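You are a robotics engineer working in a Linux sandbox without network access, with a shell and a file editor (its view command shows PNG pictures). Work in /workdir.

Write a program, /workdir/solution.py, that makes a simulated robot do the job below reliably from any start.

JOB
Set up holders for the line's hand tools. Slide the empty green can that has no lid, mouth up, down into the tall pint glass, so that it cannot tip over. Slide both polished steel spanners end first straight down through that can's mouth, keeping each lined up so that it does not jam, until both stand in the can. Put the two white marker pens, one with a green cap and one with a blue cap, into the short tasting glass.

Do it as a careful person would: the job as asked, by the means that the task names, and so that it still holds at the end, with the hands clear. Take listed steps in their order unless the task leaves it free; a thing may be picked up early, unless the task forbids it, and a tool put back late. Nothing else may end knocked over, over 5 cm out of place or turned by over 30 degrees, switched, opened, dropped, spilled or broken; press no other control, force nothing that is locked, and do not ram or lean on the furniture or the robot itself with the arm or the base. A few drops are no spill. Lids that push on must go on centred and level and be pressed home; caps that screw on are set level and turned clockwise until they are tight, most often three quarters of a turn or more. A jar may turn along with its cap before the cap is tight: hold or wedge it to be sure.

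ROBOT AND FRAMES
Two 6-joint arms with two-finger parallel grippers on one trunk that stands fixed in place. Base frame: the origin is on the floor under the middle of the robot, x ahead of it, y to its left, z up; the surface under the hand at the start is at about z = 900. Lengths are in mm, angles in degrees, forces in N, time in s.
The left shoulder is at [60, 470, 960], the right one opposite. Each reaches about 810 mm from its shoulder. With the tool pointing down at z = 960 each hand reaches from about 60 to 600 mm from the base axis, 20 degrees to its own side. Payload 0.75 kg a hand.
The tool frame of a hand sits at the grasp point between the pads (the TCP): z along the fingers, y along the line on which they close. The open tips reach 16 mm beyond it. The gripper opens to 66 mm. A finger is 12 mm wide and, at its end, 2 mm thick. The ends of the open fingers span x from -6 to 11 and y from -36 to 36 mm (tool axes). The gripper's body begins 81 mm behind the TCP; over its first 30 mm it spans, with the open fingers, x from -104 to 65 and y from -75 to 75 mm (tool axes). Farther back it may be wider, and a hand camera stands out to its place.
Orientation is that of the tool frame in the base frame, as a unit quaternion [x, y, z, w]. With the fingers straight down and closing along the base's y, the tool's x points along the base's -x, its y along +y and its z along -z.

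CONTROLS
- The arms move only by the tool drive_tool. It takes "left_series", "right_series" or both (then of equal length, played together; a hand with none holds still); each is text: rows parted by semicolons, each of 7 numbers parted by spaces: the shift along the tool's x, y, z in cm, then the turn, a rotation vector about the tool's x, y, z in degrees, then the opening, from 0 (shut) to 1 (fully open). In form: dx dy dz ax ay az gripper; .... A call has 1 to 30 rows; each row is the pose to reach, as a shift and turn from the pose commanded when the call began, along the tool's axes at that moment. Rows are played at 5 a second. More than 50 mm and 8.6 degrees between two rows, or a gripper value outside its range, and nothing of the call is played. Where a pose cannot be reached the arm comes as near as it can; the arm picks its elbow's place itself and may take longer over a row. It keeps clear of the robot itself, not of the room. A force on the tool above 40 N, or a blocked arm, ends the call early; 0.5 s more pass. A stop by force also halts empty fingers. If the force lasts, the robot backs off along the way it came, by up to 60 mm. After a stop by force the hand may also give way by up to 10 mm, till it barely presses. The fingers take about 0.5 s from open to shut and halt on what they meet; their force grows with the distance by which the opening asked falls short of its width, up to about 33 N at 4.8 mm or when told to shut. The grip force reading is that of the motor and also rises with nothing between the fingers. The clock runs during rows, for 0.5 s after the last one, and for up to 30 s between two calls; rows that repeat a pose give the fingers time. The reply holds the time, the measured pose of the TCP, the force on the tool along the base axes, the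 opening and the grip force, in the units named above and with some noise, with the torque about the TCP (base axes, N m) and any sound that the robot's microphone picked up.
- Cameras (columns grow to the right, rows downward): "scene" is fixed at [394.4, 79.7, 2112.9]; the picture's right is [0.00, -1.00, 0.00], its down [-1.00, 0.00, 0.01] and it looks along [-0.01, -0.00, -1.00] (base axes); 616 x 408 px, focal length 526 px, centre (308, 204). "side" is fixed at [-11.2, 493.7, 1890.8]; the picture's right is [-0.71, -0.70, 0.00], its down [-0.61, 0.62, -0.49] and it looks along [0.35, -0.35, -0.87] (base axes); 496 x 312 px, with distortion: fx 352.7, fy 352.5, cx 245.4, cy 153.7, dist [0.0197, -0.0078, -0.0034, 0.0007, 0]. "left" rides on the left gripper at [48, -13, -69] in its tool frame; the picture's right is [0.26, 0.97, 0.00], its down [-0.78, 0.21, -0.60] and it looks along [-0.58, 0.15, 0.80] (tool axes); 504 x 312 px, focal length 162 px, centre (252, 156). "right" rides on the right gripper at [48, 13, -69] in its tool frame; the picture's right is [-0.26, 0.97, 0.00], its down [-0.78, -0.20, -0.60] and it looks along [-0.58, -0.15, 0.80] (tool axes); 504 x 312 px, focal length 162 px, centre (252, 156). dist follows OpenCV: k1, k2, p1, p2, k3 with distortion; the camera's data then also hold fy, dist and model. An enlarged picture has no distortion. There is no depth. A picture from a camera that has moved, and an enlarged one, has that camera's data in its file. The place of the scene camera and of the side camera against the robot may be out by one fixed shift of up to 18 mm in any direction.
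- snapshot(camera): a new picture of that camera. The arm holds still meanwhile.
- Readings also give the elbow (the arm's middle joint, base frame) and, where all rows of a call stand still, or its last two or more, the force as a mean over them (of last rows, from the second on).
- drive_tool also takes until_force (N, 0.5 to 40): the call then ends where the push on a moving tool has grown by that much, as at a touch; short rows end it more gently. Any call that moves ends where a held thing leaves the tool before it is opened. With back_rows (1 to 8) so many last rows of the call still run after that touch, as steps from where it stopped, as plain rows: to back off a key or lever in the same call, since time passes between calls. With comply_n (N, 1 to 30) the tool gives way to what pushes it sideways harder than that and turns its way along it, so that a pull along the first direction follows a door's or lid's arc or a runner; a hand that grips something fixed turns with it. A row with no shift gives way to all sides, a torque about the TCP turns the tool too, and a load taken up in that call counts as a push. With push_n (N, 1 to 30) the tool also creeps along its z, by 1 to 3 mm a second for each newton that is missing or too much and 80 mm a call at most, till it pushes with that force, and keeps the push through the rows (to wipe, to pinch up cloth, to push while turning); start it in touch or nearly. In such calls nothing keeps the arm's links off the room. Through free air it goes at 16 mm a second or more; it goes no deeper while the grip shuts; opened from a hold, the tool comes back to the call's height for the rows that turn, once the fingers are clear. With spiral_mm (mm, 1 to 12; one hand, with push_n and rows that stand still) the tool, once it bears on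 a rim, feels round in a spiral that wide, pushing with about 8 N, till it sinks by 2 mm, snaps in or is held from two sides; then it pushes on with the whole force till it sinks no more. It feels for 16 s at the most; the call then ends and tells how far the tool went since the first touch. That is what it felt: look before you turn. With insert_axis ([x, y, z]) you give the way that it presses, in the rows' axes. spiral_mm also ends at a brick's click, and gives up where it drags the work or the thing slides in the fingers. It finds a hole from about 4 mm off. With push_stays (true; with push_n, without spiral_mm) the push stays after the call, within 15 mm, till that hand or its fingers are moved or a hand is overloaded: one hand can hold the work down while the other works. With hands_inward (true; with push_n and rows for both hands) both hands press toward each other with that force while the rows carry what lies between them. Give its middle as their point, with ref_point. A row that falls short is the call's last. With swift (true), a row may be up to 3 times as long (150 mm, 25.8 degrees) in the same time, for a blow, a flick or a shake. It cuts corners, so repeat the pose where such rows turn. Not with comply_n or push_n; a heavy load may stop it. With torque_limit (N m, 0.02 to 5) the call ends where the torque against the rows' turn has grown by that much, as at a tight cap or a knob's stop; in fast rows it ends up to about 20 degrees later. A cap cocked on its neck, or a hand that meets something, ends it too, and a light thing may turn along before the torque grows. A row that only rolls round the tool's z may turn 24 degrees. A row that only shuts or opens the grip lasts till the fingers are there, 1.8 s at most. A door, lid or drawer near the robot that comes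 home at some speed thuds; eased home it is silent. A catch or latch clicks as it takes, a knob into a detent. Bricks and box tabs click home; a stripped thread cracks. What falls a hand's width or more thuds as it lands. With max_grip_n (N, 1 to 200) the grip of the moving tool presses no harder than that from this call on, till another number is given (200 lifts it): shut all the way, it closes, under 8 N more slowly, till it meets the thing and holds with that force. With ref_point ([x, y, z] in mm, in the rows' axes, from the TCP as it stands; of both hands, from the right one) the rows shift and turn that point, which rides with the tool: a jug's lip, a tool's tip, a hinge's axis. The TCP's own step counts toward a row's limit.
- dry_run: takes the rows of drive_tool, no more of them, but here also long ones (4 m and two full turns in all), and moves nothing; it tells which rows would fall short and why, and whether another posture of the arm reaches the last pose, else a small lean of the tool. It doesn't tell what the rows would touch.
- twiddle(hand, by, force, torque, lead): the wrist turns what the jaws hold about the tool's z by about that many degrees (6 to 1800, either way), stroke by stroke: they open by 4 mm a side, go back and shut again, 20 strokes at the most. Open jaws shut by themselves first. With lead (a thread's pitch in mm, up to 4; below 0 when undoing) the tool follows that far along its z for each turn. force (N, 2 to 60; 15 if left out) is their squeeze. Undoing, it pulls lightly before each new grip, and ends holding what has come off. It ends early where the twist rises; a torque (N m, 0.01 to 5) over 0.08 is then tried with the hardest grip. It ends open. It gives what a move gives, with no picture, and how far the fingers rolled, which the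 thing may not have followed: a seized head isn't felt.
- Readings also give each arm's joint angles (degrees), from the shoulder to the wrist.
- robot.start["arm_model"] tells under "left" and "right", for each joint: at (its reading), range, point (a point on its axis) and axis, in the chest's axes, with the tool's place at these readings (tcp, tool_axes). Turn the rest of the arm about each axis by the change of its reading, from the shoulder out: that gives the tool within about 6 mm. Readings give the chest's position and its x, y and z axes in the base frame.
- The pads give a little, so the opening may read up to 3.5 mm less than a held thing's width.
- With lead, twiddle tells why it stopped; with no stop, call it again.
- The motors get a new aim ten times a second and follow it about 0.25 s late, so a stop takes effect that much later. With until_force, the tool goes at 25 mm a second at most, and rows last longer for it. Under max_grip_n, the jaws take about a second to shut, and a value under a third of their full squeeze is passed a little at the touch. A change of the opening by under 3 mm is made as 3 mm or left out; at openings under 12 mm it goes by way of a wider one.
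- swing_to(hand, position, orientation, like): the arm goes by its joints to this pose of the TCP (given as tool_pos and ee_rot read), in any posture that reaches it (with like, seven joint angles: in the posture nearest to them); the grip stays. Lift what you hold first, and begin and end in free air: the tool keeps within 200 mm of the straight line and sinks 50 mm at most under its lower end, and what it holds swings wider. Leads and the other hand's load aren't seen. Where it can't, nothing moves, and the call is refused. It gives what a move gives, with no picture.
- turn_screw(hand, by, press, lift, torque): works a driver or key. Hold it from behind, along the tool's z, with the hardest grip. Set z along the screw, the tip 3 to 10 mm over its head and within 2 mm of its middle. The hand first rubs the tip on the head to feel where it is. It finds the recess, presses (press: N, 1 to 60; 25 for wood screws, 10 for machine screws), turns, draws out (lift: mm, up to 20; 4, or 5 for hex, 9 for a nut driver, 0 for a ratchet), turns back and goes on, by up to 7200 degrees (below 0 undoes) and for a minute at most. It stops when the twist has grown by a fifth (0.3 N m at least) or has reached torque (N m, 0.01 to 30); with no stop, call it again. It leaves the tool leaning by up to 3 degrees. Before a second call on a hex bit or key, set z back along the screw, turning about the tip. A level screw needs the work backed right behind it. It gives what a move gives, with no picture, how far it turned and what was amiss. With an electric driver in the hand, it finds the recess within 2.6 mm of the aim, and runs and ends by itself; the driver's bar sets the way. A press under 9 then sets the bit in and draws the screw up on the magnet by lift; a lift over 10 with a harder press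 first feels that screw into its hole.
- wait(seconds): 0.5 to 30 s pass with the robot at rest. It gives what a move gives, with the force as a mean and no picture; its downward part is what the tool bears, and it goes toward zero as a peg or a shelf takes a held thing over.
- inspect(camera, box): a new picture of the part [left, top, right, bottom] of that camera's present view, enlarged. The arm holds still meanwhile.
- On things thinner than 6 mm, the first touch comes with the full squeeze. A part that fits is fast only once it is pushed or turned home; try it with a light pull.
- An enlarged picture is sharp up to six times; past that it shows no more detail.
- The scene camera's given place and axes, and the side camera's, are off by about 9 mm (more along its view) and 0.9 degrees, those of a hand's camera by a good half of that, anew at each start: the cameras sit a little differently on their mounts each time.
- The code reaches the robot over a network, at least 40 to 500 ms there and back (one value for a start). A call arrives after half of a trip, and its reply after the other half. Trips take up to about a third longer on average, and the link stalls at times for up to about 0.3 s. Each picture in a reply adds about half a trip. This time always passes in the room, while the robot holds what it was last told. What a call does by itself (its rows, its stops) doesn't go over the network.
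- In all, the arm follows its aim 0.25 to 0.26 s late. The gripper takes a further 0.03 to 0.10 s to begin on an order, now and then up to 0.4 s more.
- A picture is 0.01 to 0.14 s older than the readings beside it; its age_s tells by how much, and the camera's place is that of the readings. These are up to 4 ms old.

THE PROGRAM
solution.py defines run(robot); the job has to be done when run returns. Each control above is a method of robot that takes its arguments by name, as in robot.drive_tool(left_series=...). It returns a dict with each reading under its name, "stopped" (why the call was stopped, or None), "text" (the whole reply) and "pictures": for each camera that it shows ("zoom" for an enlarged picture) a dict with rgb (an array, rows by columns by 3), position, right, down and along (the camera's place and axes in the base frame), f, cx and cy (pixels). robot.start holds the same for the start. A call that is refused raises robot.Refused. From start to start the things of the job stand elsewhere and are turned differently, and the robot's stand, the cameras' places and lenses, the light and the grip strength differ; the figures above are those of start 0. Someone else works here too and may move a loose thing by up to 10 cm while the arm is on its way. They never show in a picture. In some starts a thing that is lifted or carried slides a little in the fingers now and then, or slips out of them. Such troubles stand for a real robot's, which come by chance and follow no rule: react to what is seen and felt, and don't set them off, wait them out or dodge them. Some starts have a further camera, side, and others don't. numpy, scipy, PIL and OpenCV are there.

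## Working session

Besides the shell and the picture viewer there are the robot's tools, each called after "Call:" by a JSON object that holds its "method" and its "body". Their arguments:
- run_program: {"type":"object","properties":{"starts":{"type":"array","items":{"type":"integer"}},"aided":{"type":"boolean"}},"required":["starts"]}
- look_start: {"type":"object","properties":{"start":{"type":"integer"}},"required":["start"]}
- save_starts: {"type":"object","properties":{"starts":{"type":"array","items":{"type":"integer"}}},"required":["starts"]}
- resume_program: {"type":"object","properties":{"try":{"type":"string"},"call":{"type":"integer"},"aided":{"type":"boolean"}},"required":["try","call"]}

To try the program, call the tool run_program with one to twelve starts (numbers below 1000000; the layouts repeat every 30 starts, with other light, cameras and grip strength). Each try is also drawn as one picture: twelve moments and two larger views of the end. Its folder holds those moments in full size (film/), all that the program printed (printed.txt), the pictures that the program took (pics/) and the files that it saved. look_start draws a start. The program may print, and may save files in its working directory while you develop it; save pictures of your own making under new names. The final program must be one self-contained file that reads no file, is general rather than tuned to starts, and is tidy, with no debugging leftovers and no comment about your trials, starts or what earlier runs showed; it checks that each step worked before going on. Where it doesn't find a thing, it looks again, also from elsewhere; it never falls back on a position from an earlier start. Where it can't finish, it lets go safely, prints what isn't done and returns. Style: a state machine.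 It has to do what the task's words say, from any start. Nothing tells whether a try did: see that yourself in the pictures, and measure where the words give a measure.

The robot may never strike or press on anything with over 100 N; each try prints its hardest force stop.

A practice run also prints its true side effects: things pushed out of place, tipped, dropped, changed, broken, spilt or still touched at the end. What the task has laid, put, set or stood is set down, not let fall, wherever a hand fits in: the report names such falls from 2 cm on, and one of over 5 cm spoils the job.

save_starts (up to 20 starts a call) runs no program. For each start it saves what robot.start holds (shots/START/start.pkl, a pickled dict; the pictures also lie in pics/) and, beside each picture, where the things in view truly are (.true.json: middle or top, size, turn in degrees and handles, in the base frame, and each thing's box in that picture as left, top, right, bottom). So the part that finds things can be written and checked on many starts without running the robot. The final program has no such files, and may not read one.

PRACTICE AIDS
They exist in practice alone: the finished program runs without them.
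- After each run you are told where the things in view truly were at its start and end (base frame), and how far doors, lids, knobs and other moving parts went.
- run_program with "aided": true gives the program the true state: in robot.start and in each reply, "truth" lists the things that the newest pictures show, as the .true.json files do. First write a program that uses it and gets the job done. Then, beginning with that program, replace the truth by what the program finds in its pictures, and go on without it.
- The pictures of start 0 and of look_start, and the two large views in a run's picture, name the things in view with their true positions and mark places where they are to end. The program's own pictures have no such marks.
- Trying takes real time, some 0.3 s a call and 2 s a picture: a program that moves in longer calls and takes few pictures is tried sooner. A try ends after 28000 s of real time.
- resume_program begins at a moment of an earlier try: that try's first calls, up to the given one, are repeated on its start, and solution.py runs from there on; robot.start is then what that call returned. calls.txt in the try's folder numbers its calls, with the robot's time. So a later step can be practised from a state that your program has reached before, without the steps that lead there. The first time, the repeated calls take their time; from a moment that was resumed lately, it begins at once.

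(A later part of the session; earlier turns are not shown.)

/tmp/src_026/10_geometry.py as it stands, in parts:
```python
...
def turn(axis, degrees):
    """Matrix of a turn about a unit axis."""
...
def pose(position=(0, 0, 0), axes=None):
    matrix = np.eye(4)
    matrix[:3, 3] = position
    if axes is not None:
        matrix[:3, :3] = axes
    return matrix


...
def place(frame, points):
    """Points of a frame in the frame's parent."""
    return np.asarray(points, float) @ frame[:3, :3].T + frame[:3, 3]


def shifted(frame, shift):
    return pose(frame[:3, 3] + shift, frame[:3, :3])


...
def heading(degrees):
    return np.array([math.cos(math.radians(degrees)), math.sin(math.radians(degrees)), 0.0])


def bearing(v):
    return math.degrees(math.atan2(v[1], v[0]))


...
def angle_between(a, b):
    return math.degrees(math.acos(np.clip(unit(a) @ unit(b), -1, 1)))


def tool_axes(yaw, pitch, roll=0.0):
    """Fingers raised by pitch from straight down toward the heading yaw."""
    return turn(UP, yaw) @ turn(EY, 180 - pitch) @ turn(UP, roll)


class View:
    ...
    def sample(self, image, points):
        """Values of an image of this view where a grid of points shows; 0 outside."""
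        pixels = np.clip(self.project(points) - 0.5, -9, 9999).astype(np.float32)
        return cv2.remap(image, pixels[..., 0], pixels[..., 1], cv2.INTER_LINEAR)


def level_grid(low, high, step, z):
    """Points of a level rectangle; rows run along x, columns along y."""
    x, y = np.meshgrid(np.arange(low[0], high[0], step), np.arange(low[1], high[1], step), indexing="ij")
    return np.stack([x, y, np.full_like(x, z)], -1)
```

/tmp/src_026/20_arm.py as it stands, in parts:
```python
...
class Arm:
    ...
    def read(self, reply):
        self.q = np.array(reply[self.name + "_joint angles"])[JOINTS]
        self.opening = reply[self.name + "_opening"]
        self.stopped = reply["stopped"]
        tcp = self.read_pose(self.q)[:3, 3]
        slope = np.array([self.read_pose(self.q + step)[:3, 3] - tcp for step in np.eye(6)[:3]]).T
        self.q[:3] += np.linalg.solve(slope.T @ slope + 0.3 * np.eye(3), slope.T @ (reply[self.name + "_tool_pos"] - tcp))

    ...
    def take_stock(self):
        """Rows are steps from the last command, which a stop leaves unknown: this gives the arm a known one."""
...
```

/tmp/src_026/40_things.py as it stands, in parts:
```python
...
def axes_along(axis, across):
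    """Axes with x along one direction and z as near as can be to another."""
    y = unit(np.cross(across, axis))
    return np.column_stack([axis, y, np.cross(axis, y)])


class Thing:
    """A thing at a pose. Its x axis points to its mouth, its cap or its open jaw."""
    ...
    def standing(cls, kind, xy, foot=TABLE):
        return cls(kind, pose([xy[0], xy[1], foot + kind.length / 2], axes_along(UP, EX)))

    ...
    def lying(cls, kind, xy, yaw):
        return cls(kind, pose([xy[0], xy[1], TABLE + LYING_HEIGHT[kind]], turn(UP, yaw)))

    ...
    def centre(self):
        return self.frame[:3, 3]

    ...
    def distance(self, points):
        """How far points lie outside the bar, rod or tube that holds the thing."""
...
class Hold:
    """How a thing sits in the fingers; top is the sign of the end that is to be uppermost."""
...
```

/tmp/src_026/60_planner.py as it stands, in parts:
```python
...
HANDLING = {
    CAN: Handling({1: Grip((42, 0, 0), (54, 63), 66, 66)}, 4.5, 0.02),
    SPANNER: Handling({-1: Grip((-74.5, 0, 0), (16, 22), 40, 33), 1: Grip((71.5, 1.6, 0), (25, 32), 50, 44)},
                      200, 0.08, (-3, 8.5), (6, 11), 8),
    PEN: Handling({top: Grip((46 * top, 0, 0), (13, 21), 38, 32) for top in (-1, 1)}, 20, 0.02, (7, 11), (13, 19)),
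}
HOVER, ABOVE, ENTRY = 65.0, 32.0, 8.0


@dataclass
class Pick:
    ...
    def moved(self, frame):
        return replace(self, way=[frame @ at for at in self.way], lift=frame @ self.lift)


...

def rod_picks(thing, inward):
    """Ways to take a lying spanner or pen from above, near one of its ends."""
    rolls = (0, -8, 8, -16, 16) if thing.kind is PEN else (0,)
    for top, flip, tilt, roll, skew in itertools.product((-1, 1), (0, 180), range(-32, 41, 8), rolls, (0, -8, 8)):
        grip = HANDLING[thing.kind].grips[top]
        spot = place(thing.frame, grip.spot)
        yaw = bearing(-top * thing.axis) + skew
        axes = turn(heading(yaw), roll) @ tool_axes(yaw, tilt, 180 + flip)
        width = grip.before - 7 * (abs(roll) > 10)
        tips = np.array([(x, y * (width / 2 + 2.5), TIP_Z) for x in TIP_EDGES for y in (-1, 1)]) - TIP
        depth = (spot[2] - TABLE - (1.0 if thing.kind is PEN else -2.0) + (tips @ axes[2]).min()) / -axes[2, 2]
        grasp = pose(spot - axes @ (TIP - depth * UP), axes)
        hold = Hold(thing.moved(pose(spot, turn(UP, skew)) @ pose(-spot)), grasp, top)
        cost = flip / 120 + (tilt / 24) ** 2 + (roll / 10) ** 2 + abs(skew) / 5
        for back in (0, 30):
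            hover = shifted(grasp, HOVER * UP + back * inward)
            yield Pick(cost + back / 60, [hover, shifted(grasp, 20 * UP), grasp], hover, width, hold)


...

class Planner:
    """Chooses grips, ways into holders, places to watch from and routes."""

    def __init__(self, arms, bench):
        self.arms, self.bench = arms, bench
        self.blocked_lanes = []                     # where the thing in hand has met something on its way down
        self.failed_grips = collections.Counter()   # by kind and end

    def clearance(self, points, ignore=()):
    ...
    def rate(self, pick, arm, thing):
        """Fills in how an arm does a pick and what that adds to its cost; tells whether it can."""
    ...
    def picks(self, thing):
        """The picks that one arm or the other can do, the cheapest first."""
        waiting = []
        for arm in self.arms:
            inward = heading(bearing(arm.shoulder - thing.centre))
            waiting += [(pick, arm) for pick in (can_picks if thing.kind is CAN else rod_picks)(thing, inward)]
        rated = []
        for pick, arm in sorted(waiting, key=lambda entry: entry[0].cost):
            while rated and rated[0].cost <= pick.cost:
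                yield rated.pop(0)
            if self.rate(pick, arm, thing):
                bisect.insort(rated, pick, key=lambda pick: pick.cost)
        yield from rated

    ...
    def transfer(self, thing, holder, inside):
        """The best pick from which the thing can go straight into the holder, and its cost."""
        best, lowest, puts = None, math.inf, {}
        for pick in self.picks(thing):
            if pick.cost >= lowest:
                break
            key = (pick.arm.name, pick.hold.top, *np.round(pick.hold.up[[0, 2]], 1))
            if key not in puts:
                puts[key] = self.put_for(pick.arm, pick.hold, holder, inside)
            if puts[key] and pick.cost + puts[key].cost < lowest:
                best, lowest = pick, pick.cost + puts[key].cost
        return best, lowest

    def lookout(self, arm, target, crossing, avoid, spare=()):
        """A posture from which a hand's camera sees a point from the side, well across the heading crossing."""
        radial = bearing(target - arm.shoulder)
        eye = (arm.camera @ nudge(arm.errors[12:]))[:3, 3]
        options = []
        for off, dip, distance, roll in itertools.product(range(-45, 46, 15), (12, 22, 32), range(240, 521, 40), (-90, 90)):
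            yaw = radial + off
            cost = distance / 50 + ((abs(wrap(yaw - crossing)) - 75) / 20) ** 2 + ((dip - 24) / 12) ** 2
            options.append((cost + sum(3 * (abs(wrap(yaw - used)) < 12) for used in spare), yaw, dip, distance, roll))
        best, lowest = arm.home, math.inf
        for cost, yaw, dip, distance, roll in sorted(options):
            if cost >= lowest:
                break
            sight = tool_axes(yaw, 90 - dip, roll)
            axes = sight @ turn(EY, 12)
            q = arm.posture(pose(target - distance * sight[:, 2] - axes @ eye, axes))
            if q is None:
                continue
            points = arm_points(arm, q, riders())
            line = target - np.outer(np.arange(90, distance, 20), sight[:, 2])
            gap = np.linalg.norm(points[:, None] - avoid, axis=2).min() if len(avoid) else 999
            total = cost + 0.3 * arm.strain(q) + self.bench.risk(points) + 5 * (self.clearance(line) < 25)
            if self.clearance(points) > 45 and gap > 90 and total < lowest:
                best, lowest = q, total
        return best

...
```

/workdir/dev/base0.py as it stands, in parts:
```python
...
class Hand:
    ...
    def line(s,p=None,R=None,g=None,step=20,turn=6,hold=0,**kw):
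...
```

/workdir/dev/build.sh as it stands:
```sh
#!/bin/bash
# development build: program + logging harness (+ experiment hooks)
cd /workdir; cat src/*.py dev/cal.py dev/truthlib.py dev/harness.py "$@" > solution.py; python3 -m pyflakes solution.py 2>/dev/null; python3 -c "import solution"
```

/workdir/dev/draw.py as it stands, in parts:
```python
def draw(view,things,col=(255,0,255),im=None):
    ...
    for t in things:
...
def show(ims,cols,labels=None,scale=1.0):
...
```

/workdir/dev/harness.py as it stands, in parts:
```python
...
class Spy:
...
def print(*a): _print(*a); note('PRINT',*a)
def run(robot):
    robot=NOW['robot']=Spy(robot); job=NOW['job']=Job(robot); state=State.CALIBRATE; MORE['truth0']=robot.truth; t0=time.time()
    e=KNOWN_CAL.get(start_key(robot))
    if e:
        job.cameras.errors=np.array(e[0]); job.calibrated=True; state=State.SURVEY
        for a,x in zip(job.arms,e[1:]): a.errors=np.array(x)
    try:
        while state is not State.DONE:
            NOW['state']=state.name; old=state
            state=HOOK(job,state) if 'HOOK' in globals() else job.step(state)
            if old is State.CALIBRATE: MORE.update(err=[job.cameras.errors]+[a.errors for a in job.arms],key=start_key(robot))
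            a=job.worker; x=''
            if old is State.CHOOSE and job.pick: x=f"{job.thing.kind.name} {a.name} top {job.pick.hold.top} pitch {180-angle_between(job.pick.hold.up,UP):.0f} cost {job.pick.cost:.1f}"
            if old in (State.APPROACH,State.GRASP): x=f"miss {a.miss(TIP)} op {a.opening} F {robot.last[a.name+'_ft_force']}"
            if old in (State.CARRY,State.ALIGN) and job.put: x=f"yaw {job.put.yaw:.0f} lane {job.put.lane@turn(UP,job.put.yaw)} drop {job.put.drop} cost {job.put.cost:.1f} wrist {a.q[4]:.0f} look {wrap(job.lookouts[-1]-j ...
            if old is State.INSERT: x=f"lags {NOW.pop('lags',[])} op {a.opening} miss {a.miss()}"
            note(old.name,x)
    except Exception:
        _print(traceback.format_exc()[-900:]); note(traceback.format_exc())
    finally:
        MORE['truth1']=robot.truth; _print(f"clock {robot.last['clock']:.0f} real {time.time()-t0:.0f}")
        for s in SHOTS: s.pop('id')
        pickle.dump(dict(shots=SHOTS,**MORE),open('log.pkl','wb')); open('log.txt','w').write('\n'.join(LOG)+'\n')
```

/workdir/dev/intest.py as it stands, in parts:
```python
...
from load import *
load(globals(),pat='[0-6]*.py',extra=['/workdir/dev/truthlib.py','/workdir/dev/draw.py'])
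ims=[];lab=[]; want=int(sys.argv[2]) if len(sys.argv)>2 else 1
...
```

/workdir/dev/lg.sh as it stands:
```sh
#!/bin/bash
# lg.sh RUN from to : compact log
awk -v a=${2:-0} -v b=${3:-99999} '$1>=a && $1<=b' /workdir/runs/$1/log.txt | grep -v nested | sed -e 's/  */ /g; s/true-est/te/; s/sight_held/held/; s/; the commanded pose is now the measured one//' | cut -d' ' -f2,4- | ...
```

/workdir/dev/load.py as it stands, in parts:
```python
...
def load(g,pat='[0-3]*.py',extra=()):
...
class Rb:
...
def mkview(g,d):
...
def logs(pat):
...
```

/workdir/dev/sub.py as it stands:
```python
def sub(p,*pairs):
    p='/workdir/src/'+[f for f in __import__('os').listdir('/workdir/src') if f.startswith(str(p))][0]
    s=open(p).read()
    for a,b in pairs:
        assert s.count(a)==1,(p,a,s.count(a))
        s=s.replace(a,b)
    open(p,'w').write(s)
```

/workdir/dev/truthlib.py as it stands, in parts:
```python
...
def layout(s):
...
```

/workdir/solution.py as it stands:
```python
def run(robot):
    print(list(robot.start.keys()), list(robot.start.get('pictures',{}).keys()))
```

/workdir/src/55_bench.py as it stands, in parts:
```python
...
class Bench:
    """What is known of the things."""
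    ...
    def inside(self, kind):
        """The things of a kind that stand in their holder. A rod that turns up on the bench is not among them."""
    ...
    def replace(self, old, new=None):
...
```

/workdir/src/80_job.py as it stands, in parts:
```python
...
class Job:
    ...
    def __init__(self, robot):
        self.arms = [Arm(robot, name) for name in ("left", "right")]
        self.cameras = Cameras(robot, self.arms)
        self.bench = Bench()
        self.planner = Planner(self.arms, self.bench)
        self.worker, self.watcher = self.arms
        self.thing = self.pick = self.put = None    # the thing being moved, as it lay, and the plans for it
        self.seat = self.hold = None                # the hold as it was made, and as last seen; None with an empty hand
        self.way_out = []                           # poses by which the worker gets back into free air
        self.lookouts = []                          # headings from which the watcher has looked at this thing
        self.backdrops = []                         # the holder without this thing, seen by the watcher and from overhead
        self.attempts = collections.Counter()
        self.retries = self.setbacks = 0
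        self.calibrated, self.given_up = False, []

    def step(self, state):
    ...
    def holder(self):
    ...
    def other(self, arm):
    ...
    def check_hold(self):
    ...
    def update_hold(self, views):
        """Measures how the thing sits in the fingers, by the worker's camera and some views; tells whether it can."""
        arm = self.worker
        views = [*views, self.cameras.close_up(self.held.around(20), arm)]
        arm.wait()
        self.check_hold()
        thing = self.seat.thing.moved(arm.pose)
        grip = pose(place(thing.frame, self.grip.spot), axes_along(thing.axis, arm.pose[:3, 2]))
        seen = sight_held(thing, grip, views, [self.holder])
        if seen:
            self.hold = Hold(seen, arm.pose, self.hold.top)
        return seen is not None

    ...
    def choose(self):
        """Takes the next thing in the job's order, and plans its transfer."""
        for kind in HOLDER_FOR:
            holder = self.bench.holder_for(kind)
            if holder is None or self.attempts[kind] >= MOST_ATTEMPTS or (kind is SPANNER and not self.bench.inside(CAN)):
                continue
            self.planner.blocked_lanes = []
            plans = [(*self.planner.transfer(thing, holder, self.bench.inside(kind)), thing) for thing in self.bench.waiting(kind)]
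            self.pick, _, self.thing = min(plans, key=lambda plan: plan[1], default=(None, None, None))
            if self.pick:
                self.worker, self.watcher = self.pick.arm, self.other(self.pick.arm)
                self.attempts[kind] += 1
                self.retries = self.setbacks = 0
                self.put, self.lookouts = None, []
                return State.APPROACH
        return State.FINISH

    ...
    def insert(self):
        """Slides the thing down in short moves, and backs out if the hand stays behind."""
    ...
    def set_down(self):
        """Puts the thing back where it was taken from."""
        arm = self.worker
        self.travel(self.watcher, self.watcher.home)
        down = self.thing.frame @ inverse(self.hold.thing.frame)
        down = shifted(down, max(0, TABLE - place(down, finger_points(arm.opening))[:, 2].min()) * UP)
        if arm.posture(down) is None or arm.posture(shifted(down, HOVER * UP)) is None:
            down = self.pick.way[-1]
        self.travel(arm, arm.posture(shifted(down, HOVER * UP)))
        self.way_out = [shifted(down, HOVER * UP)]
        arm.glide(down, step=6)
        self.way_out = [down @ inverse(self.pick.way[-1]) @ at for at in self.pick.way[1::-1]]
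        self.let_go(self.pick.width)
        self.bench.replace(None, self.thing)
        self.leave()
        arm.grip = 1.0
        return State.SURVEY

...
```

```bash
cd /workdir && python3 - <<'E'
import sys; sys.path.insert(0,'dev')
from sub import sub
s=open('src/60_planner.py').read()
a=s.index('def rod_picks'); b=s.index('class Planner')
new='''def straddle(spot, axes, width, clear, most=math.inf):
    """The pose of fingers round a spot, with their tips that clear of the bench; and how far past the spot the tips are."""
    tips = np.array([(x, y * (width / 2 + 2.5), TIP_Z) for x in TIP_EDGES for y in (-1, 1)]) - TIP
    depth = min(most, (spot[2] - TABLE - clear + (tips @ axes[2]).min()) / -axes[2, 2])
    return pose(spot - axes @ (TIP - depth * UP), axes), depth


def rod_picks(thing, inward):
    """Ways to take a lying spanner or pen from above, near one of its ends."""
    rolls = (0, -8, 8, -16, 16) if thing.kind is PEN else (0,)
    for top, flip, tilt, roll, skew in itertools.product((-1, 1), (0, 180), range(-32, 41, 8), rolls, (0, -8, 8)):
        grip = HANDLING[thing.kind].grips[top]
        spot = place(thing.frame, grip.spot)
        yaw = bearing(-top * thing.axis) + skew
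        axes = turn(heading(yaw), roll) @ tool_axes(yaw, tilt, 180 + flip)
        width = grip.before - 7 * (abs(roll) > 10)
        grasp, _ = straddle(spot, axes, width, 1.0 if thing.kind is PEN else -2.0)
        hold = Hold(thing.moved(pose(spot, turn(UP, skew)) @ pose(-spot)), grasp, top)
        cost = flip / 120 + (tilt / 24) ** 2 + (roll / 10) ** 2 + abs(skew) / 5
        for back in (0, 30):
            hover = shifted(grasp, HOVER * UP + back * inward)
            yield Pick(cost + back / 60, [hover, shifted(grasp, 20 * UP), grasp], hover, width, hold)


def lying_can_picks(can, inward):
    """Ways to take a lying can from above, where the bench backs it while the fingertips pass."""
    for under, flip, tilt, roll in itertools.product((28, 77, 120), (0, 180), range(-56, 57, 8), (0, -12, 12, -22, 22, -32, 32)):
        yaw = bearing(-can.axis)
        axes = turn(can.axis, roll) @ tool_axes(yaw, tilt, 180 + flip)
        grasp, depth = straddle(can.end() - under * can.axis, axes, 66, 3.0, 24)
        near = shifted(grasp, (depth + 25) * (turn(can.axis, roll) @ UP))
        lift = shifted(grasp, HOVER * UP + 30 * inward)
        cost = abs(under - 28) / 50 + flip / 120 + (tilt / 24) ** 2 + (roll / 12) ** 2
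        yield Pick(cost, [shifted(near, 35 * UP + 20 * inward), near, grasp], lift, 66.0, Hold(can, grasp, 1))


def standing_can_picks(can, inward):
    """Ways to take a standing can by its body. The gap is wide enough only deep in the fingers, so they come over its top."""
    for off, side, pitch in itertools.product(range(-45, 46, 15), (1, 0), (74, 82, 90, 98)):
        front = heading(bearing(-inward) + off)
        axes = tool_axes(bearing(front), pitch, 0 if side else 180)
        edge = axes @ [-EDGE_SLOPES[side], 0, 1]
        corner = can.end() - 35 * UP + 31 * edge / (edge @ front)
        grasp = pose(corner - axes @ [TIP_EDGES[side], 0, TIP_Z], axes)
        near = shifted(grasp, 48 * UP)
        cost = abs(off) / 30 + (1 - side) * 2 + ((pitch - 86) / 10) ** 2
        yield Pick(cost, [shifted(near, -85 * front), near, grasp], shifted(grasp, HOVER * UP), 66.0, Hold(can, grasp, 1))


'''
open('src/60_planner.py','w').write(s[:a]+new+s[b:])
sub('60',('''        waiting = []
        for arm in self.arms:
            inward = heading(bearing(arm.shoulder - thing.centre))
            waiting += [(pick, arm) for pick in (can_picks if thing.kind is CAN else rod_picks)(thing, inward)]
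''','''        ways = rod_picks if thing.kind is not CAN else standing_can_picks if thing.upright else lying_can_picks
        waiting = [(pick, arm) for arm in self.arms for pick in ways(thing, heading(bearing(arm.shoulder - thing.centre)))]
'''),
('''*np.round(pick.hold.up[[0, 2]], 1))''','''*np.round(pick.hold.up[[0, 2]], 1), round(np.linalg.norm(pick.hold.foot) / 30))'''),
('''    def lookout(self, arm''','''    def relocation(self, thing, holder, inside):
        """A pick, and the change of frame that puts the thing where it has an easy transfer; or None twice."""
        picks = list(itertools.islice(self.picks(thing), 12))
        shoulder = min((arm.shoulder for arm in self.arms), key=lambda shoulder: np.linalg.norm(shoulder - holder.centre))
        spots = [spot for spot in level_grid((340, -320), (560, 330), 40.0, thing.centre[2]).reshape(-1, 3)
                 if np.linalg.norm(spot - shoulder) < (680 if thing.upright else 520)]
        bench, tries = copy.copy(self.bench), 0
        for spot, yaw in sorted(itertools.product(spots, range(-150, 181, 30)),
                                key=lambda entry: np.linalg.norm(entry[0] - thing.centre) + abs(entry[1])):
            frame = pose(spot, turn(UP, yaw)) @ pose(-thing.centre)
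            there = thing.moved(frame)
            bench.free = self.bench.free
            bench.replace(thing, there)
            planner, skin = Planner(self.arms, bench), there.skin()
            if skin[:, 0].min() < 300 or min(other.distance(skin).min() for other in bench.things if other is not there) < 25:
                continue
            pick = next((pick for pick in picks if planner.rate(pick.moved(frame), pick.arm, there)), None)
            if pick and planner.transfer(there, holder, inside)[1] < EASY:
                return pick, frame
            tries += pick is not None
            if tries > 40:
                break
        return None, None

    def lookout(self, arm'''),
('''HOVER, ABOVE, ENTRY = 65.0, 32.0, 8.0
''','''HOVER, ABOVE, ENTRY = 65.0, 32.0, 8.0
EASY, HARD = 12.0, 35.0     # costs of a transfer
'''))
sub('80',('''            self.pick, _, self.thing = min(plans, key=lambda plan: plan[1], default=(None, None, None))
            if self.pick:
''','''            self.pick, cost, self.thing = min(plans, key=lambda plan: plan[1], default=(None, 0, None))
            pick, self.detour = self.planner.relocation(self.thing, holder, self.bench.inside(kind)) if cost > HARD else (None, None)
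            self.pick = pick or self.pick
            if self.pick:
'''),
('''        self.seat = self.hold = None ''','''        self.detour = None                          # change of frame to a handier place, if it is first to go there
        self.seat = self.hold = None '''),
('''        self.check_hold()
        return State.CARRY
''','''        self.check_hold()
        if self.detour is None:
            return State.CARRY
        self.thing, self.pick = self.thing.moved(self.detour), self.pick.moved(self.detour)
        return State.SET_DOWN
'''),
('''"""Puts the thing back where it was taken from."""''','''"""Puts the thing on the bench: back where it was taken from, or at the end of its detour."""'''))
E
cat > dev/lietest.py <<'E'
import sys,time; sys.path.insert(0,'/workdir/dev')
from load import *
load(globals(),pat='[0-6]*.py',extra=['/workdir/dev/truthlib.py'])
kind={'can':CAN,'pen':PEN,'spanner':SPANNER}[sys.argv[1]]
rng=np.random.default_rng(1); res=collections.Counter()
for s in range(int(sys.argv[2]),30,int(sys.argv[3])):
    r=Rb(s); arms=[Arm(r,'left'),Arm(r,'right')]; b=Bench(); T=layout(s); P=Planner(arms,b); o=f'{s:2d}'; t0=time.time()
    pint=[t for t in T if t.kind is PINT][0]
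    if kind is not CAN:
        T=[t for t in T if t.kind is not CAN]+[Thing.standing(CAN,pint.centre,TABLE+47)]
        if kind is PEN: T=[t for t in T if t.kind is not SPANNER]
    old=[t for t in T if t.kind is kind][0]; T.remove(old); holder=[t for t in T if t.kind is HOLDER_FOR[kind]][0]
    for k in range(3):
        while True:
            yaw=rng.uniform(0,360); c=Thing.lying(kind,old.centre+(holder.centre-old.centre)*rng.uniform(0,.8)+(kind is CAN)*100*heading(yaw)+rng.normal(size=3)*45,yaw)
            if min(min(c.distance(t.skin()).min(),t.distance(c.skin()).min()) for t in T)>1 and c.skin()[:,0].min()>260 and c.skin()[:,0].max()<740: break
        b.free=T+[c]; pick,cost=P.transfer(c,holder,[]); how='direct'; f=None
        if cost>HARD:
            p,f=P.relocation(c,holder,[]); how='detour' if p else 'hard' if pick else 'NONE'; pick=p or pick
        res[how]+=1
        if how!='direct': o+=f' | {c.centre[:2].round()} {yaw:.0f} {how} '+(f'({len(list(P.picks(c)))}) gap {min(t.distance(c.skin()).min() for t in T):.0f}' if pick is None else f'{pick.arm.name[0]}{pick.cost:.0f}')
    print(o,f'{time.time()-t0:.0f}s',flush=True)
print(res)
E
(timeout 560 python3 dev/lietest.py can 0 2 > /tmp/l0.txt 2>&1 &  timeout 560 python3 dev/lietest.py can 1 2 > /tmp/l1.txt 2>&1; wait); cat /tmp/l0.txt /tmp/l1.txt
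```

```text
 0 3s
 2 | [542. 117.] 3 detour l5 12s
 4 4s
 6 | [563. 132.] 38 detour l4 19s
 8 | [555. -11.] 250 detour r2 | [644.  44.] 350 detour l10 11s
10 5s
12 2s
14 2s
16 | [627.  77.] 351 NONE (3) gap 47 3s
18 0s
20 3s
22 | [461. -31.] 290 NONE (206) gap 39 | [540. 102.] 326 detour l13 23s
24 7s
26 | [531.  29.] 283 detour l6 13s
28 0s
Counter({'direct': 37, 'detour': 6, 'NONE': 2})
 1 12s
 3 | [643.  42.] 308 detour l8 | [610.  97.] 3 detour l5 7s
 5 | [398. -84.] 297 NONE (224) gap 10 18s
 7 | [512.  58.] 302 detour l2 12s
 9 | [523.  87.] 350 detour l2 | [474. 122.] 326 detour l1 16s
11 1s
13 | [456. -88.] 297 detour l4 13s
15 | [563.  81.] 21 detour l6 | [560.  33.] 297 detour l9 8s
17 | [555. -46.] 300 detour l6 11s
19 | [580. -43.] 245 detour r2 | [604. -65.] 290 NONE (25) gap 47 8s
21 | [583. -52.] 281 NONE (51) gap 35 | [657. -51.] 314 NONE (0) gap 24 | [ 651. -104.] 284 NONE (4) gap 44 5s
23 | [615.  55.] 25 detour l10 7s
25 11s
27 | [626. -99.] 311 NONE (28) gap 41 5s
29 0s
Counter({'direct': 28, 'detour': 11, 'NONE': 6})
```

```bash
cd /workdir && python3 - <<'E'
import sys; sys.path.insert(0,'dev')
s=open('src/60_planner.py').read()
a=s.index('    def relocation'); b=s.index('    def lookout')
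new='''    def relocation(self, thing, holder, inside):
        """A pick, and the change of frame that puts the thing where it has an easy transfer; or None twice."""
        picks = list(self.picks(thing))
        picks = [pick for arm in self.arms for pick in [pick for pick in picks if pick.arm is arm][:6]]
        shoulder = min((arm.shoulder for arm in self.arms), key=lambda shoulder: np.linalg.norm(shoulder - holder.centre))
        spots = [spot for spot in level_grid((340, -320), (560, 330), 40.0, thing.centre[2]).reshape(-1, 3)
                 if np.linalg.norm(spot - shoulder) < (680 if thing.upright else 520)]
        others = [other for other in self.bench.things if other is not thing]
        planner = Planner(self.arms, copy.copy(self.bench))

        def way_to(spot):
            for off in (0, -30, 30, -60, 60, -90, 90, -120, 120, -150, 150, 180):
                frame = pose(spot, turn(UP, bearing(shoulder - spot) + off - bearing(thing.axis))) @ pose(-thing.centre)
                there = thing.moved(frame)
                if there.skin()[:, 0].min() > 300 and min(other.distance(there.skin()).min() for other in others) > 25:
                    planner.bench.free = [there if other is thing else other for other in self.bench.free]
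                    for pick in sorted(picks, key=lambda pick: pick.cost):
                        if planner.rate(pick.moved(frame), pick.arm, there):
                            return planner.transfer(there, holder, inside)[1], pick, frame
            return math.inf, None, None

        best = (HARD, None, None)
        for spot in sorted(spots, key=lambda spot: np.linalg.norm(spot - thing.centre)):
            best = min(best, way_to(spot), key=lambda way: way[0])
            if best[0] < EASY:
                break
        return best[1:]

'''
open('src/60_planner.py','w').write(s[:a]+new+s[b:])
E
(timeout 560 python3 dev/lietest.py can 0 2 > /tmp/l0.txt 2>&1 &  timeout 560 python3 dev/lietest.py can 1 2 > /tmp/l1.txt 2>&1; wait); cat /tmp/l0.txt /tmp/l1.txt | grep -E "NONE|hard|Error|line"
```

```text
16 | [627.  77.] 351 NONE (3) gap 47 3s
Counter({'direct': 37, 'detour': 7, 'NONE': 1})
21 | [583. -52.] 281 detour l14 | [657. -51.] 314 NONE (0) gap 24 | [ 651. -104.] 284 NONE (4) gap 44 6s
Counter({'direct': 28, 'detour': 15, 'NONE': 2})
```

```bash
cd /workdir && python3 dev/mkcal.py && cat > dev/mkresume.py <<'E'
"""mkresume.py START -> /tmp/resume.py : what a resumed run lacks of robot.start"""
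import pickle,sys,numpy as np
s=pickle.load(open(f'/workdir/shots/{sys.argv[1]}/start.pkl','rb'))
def plain(x):
    if isinstance(x,dict): return {k:(v.shape if k=='rgb' else plain(v)) for k,v in x.items() if k not in('truth','text')}
    return x.tolist() if hasattr(x,'tolist') else [plain(v) for v in x] if isinstance(x,(list,tuple)) else x
open('/tmp/resume.py','w').write('RESUME='+repr(plain(s))+'\n')
E
python3 - <<'E'
s=open('/workdir/dev/harness.py').read()
s=s.replace('''    robot=NOW['robot']=Spy(robot); job=NOW['job']=Job(robot); state''','''    robot=NOW['robot']=Spy(robot); resumed=not robot.start['pictures']
    if resumed:
        for p in RESUME['pictures'].values(): p['rgb']=np.zeros(p['rgb'],np.uint8)
        robot.start=RESUME
    job=NOW['job']=Job(robot); state''').replace('''    try:
        while state''','''    if resumed:
        for a in job.arms: a.take_stock()
    try:
        while state''').replace('''cost {job.pick.cost:.1f}"''','''cost {job.pick.cost:.1f} down {angle_between(job.pick.way[2][:3,2],-UP):.0f}"+('' if job.detour is None else f' detour {job.thing.moved(job.detour).centre}')''')
open('/workdir/dev/harness.py','w').write(s)
E
cat > /tmp/stopcan.py <<'E'
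def HOOK(job,state):
    if state is State.CHOOSE and job.bench.inside(CAN): return State.DONE
    return job.step(state)
E
python3 dev/mkresume.py 11 && dev/build.sh /tmp/resume.py /tmp/stopcan.py
```

```text
29
```

Call:
{"method": "resume_program", "body": {"try": "025_start11", "call": 59, "aided": true}}

```text
start 11: the program ran to its end; ended at 344 s after 153 calls; force stops 0; side effects: empty tipped; picture: runs/028_start11/film.png
truly, at the start (base frame, mm): open can middle [422.0, -10.0, 977.0], turned 38.0 degrees; sample glass middle [542.0, 105.0, 975.0], turned 169.0 degrees; spanner middle [441.0, 342.0, 904.0], turned -100.0 degrees; rail spanner middle [341.0, 324.0, 904.0], turned 122.0 degrees; marker pen middle [382.0, -230.0, 909.0], turned 49.0 degrees; tasting glass middle [566.0, -57.0, 946.0], turned -149.0 degrees; marker pen middle [372.0, -122.0, 909.0], turned -4.0 degrees; can tab middle [535.0, -619.0, 1054.0], turned to -0.0 degrees (shut 0.0, open 85.0); pilsner can middle [524.0, -620.0, 978.0], turned -85.0 degrees; green start button middle [600.0, -443.0, 967.0], slid to -0.0 (shut 0.0, open 5.0); red stop button middle [600.0, -517.0, 967.0], slid to -0.0 (shut 0.0, open 5.0); dark ale can middle [612.0, -661.0, 1023.0], turned 28.0 degrees; dark ale can middle [524.0, -740.0, 978.0], turned -50.0 degrees; emergency stop middle [665.0, -524.0, 985.0], slid to 0.0 (shut 0.0, open 7.0); speed dial middle [663.0, -446.0, 971.0], turned to 0.0 degrees (shut -60.0, open 60.0); dark ale can middle [612.0, -728.0, 1023.0], turned -3.0 degrees
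truly, at the end (base frame, mm): open can middle [541.0, 106.0, 1017.0], turned -6.0 degrees; sample glass middle [540.0, 104.0, 975.0], turned 170.0 degrees; spanner middle [441.0, 342.0, 904.0], turned -100.0 degrees; rail spanner middle [341.0, 324.0, 904.0], turned 122.0 degrees; marker pen middle [382.0, -230.0, 909.0], turned 49.0 degrees; tasting glass middle [566.0, -57.0, 946.0], turned -149.0 degrees; marker pen middle [372.0, -122.0, 909.0], turned -5.0 degrees; can tab middle [535.0, -619.0, 1054.0], turned to -0.0 degrees (shut 0.0, open 85.0); pilsner can middle [524.0, -620.0, 978.0], turned -85.0 degrees; green start button middle [600.0, -443.0, 967.0], slid to -0.0 (shut 0.0, open 5.0); red stop button middle [600.0, -517.0, 967.0], slid to -0.0 (shut 0.0, open 5.0); dark ale can middle [612.0, -661.0, 1023.0], turned 28.0 degrees; dark ale can middle [524.0, -740.0, 978.0], turned -50.0 degrees; emergency stop middle [665.0, -524.0, 985.0], slid to 0.0 (shut 0.0, open 7.0); speed dial middle [663.0, -446.0, 971.0], turned to 0.0 degrees (shut -60.0, open 60.0); batch card middle [600.0, -310.0, 901.0], turned 0.0 degrees
truly, parts that move: can tab turns from 0 (shut) to 85 (open) degrees: -0 at the start, -0 to -0 on the way, -0 at the end; green start button slides from 0 (shut) to 5 (open) mm: -0 at the start, -0 to -0 on the way, -0 at the end; red stop button slides from 0 (shut) to 5 (open) mm: -0 at the start, -0 to -0 on the way, -0 at the end; emergency stop slides from 0 (shut) to 7 (open) mm: 0 at the start, 0 to 0 on the way, 0 at the end; speed dial turns from -60 (shut) to 60 (open) degrees: 0 at the start, 0 to 0 on the way, 0 at the end
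grasp: the fingers shut to 63 mm, which is no good grip on the can
carry: the right arm was stopped: stopped in row 14 (right hand): the held thing left the tool; the commanded pose is now the measured one
clock 342 real 310
```

```bash
cd /workdir && dev/lg.sh 028_start11 0 400 | cut -c1-200
```

```text
17 search 0 [('can', 0.36), ('pin', 0.59), ('tas', 0.74), ('pen', 0.7), ('pen', 0.62), ('spa', 0.56), ('spa', 0.34)] missing []
17 SURVEY 
17 CHOOSE can right top 1 pitch 98 cost 8.3 down 33
20 sight [1] can m[0.4] d[-0.1 0.1 0. ] a0 te [-0.2 -0.6 0. ] tilt 90
24 sight [2] can m[0.34] d[-0. 0.1 0. ] a0 te [-0.1 -0.6 0. ] tilt 90
28 APPROACH miss [ 0.2 -0. 0.1] op 66.0 F [1.8, 2.3, 0.0]
29 PRINT grasp: the fingers shut to 63 mm, which is no good grip on the can
29 GRASP miss [ 0.8 -0. 0.3] op 63.4 F [3.9, 3.8, 1.1]
34 RECOVER 
45 search 3 [('pin', 0.59), ('tas', 0.74), ('pen', 0.7), ('pen', 0.62), ('spa', 0.56), ('spa', 0.34), ('can', 0.38)] missing []
45 SURVEY 
45 CHOOSE can right top 1 pitch 98 cost 8.5 down 33
48 sight [4] can m[0.38] d[0.1 0.1 0. ] a0 te [-4.4 -1.1 -1. ] tilt 90
54 sight [5] can m[0.3] d[0. 0. 0.] a0 te [-4.4 -1.1 -1. ] tilt 90
58 APPROACH miss [0.4 0.2 1.1] op 65.7 F [15.8, 14.1, 0.4]
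60 GRASP miss [ 0.1 0.4 -0.5] op 62.4 F [5.7, 4.9, -1.7]
65 sight [6, 7] pin m[0.42, 0.47] d[ 0.6 0.7 -2. ] a0 te [-2.8 -1.3 2. ] tilt 0
66 STOP drive_tool stopped in row 14 (right hand): the held thing left the tool
66 SOUND heard: thud
66 PRINT carry: the right arm was stopped: stopped in row 14 (right hand): the held thing left the tool
66 CARRY yaw 62 lane [0. 0. 0.] drop 2 cost 4.3 wrist 41 look -84
71 RECOVER 
84 search 8 [('tas', 0.74), ('pen', 0.71), ('pen', 0.62), ('spa', 0.56), ('spa', 0.34), ('pin', 0.63), ('can', 0.5)] missing []
84 SURVEY 
84 CHOOSE can left top 1 pitch 58 cost 3.9 down 34
88 sight [9] can m[0.45] d[ 3.9 -4.5 0. ] a0 te [-7.4 3.8 -1. ] tilt 90
93 sight [10] can m[0.43] d[ 0.1 -0. 0. ] a0 te [-7.5 3.8 -1. ] tilt 90
97 APPROACH miss [-0.8 -0.3 1.5] op 66.0 F [-10.5, 17.5, -1.9]
99 GRASP miss [-0.8 -0.2 -1.8] op 61.1 F [11.9, -17.3, 3.3]
104 sight [11, 12] pin m[0.43, 0.47] d[ 0.4 0.4 -0. ] a0 te [-2.8 -1.4 2.1] tilt 0
108 CARRY yaw -37 lane [0. 0. 0.] drop 0 cost 0.1 wrist 49 look 72
112 held [13, 14, 15, 16] can m[0.37, 0.26, 0.36, 0.31] d[ 2.4 -1.3 2.8] a2 te [-3.1 -2.2 3.7] tilt 180
112 sight [14, 15] pin m[0.45, 0.63] d[0. 0. 0.] a0 te [-2.8 -1.4 2.1] tilt 0
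112 off [array([-2., -4., -5.]), array([ -2., -4., -29.])] cost 0.3 drop 2
118 held [17, 18, 19, 20] can m[0.44, 0.26, 0.37, 0.33] d[ 2.2 -1.8 -0.4] a3 te [-3.5 -1.1 6.8] tilt 178
118 sight [18, 19] pin m[0.47, 0.55] d[0. 0. 0.] a0 te [-2.8 -1.4 2.1] tilt 0
118 off [array([-0., -2., 5.]), array([ -0., -2., -19.])] cost 0.1 drop 0
123 held [21, 22, 23, 24] can m[0.36, 0.22, 0.39, 0.3] d[ 2.8 -1.1 2.6] a2 te [-3.4 -2. 4.1] tilt 176
123 sight [22, 23] pin m[0.49, 0.58] d[0. 0. 0.] a0 te [-2.8 -1.4 2.1] tilt 0
123 off [array([-0., -0., 21.]), array([-0., -0., -3.])] cost 0.3 drop 2
123 ALIGN yaw -37 lane [0. 0. 0.] drop 2 cost 0.3 wrist 43 look 72
135 INSERT lags [0, 0, 2, 1, -1, -2, -3, -3, -2, -3, -2, -3] op 61.1 miss [ 0.3 -2. -3.1]
138 RELEASE 
142 sight [25, 26] can m[0.13, 0.29] d[-0.9 3. 0.8] a0 te [-2.9 -3.4 -7.7] tilt 177
142 VERIFY 
153 search 27 [('tas', 0.74), ('pen', 0.71), ('pen', 0.62), ('spa', 0.56), ('spa', 0.34), ('pin', 0.45), ('can', 0.32)] missing []
153 SURVEY 
153 CHOOSE can left top 1 pitch 58 cost 3.9 down 34
```

```bash
cd /workdir && python3 dev/shots.py 028_start11 1,2,9,10,14,26 3 0.8 raw; python3 - <<'E'
import pickle
d=pickle.load(open('/workdir/runs/028_start11/log.pkl','rb'))
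for i in (1,9): print([t for t in d['shots'][i]['truth'] if t['name']=='open can'], d['shots'][i]['drawn'][0][1][:3,0])
E
```

```text
[{'name': 'open can', 'centre': [526.0, -166.0, 933.0], 'size': [66.0, 66.0, 154.0], 'yaw': -175.0, 'tilt': 90, 'foot_top_z': [899.0, 967.0]}] [-0.08834288  0.99609012  0.        ]
[{'name': 'open can', 'centre': [476.0, -58.0, 932.0], 'size': [66.0, 66.0, 154.0], 'yaw': -140.0, 'tilt': 90, 'foot_top_z': [891.0, 972.0]}] [-0.64368506  0.76529049  0.        ]
```

View /workdir/view/a.png

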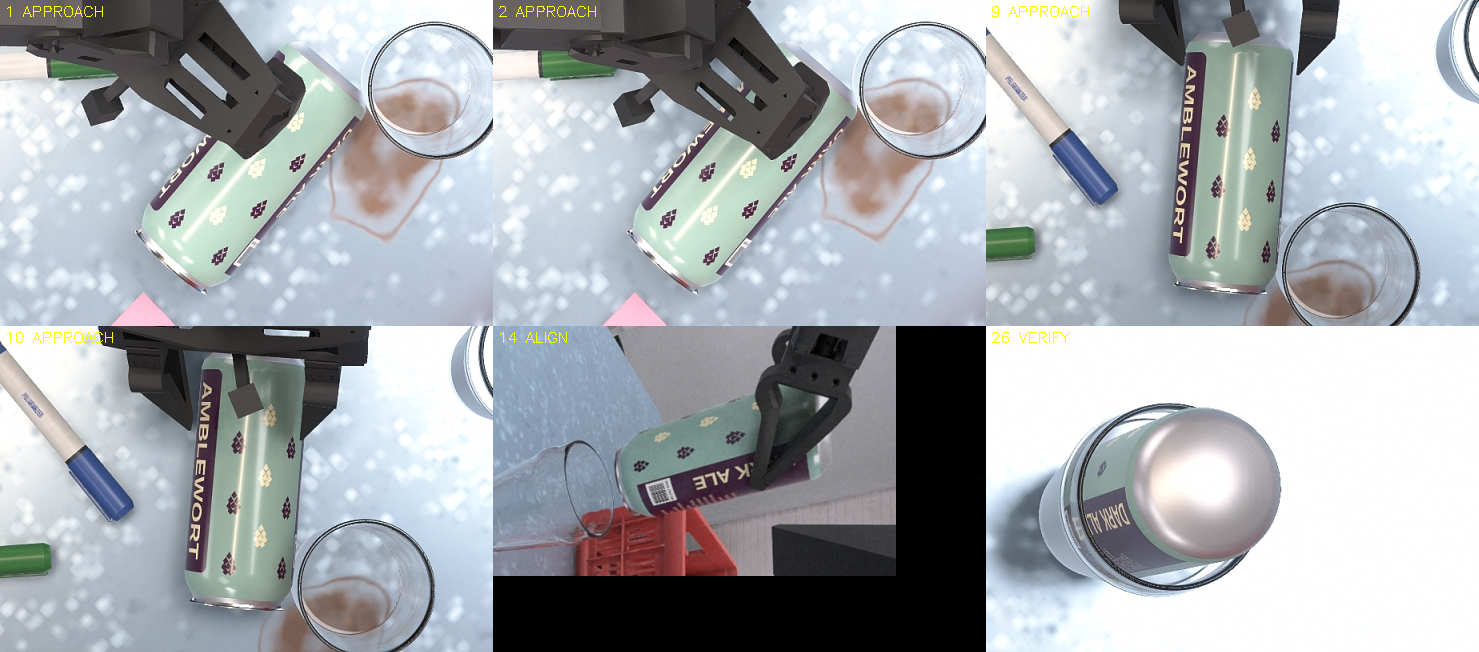

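```bash
cd /workdir && cat > /tmp/prof.py <<'E'
import sys; sys.path.insert(0,'/workdir/dev')
from load import *
load(globals(),pat='[0-6]*.py',extra=['/workdir/dev/truthlib.py','/workdir/dev/draw.py'])
ims=[]
(n,d),=logs('028_start11')
for i,ends in ((9,(-1,1)),(1,(-1,1))):
    s=d['shots'][i]; v=mkview(globals(),s['view']); t=Thing(CAN,s['drawn'][0][1]@pose(axes=turn(UP,180)))
    tr=[u for u in s['truth'] if u['name']=='open can'][0]; t.frame[:2,3]=np.array(tr['centre'][:2])+[2.8,1.4]
    ax=axes_along(t.axis,v.eye-t.centre); print(angle_between(t.axis,v.eye-t.end()),angle_between(t.axis,v.eye-t.end(-1)))
    for e in ends:
        X,Y=np.meshgrid(np.arange(47,87,1/8)*e,np.arange(-40,40,1/8))
        im=v.sample(v.rgb,t.centre+X[...,None]*ax[:,0]+Y[...,None]*ax[:,1]).copy()
        for x in range(50,87,5): cv2.line(im,((x-47)*8,0),((x-47)*8,25),(255,0,0),1); cv2.putText(im,str(x),((x-47)*8-8,38),0,.35,(255,0,0))
        for y in (-33,-30,-27,27,30,33): cv2.line(im,(300,(y+40)*8),(319,(y+40)*8),(0,0,255),1)
        ims.append(im)
show(ims,4,['9 bottom','9 mouth','1 bottom','1 mouth'],1.0)
E
python3 /tmp/prof.py
```

```text
93.63438328368873 85.61343073384907
97.12686682705602 89.14253768867562
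```

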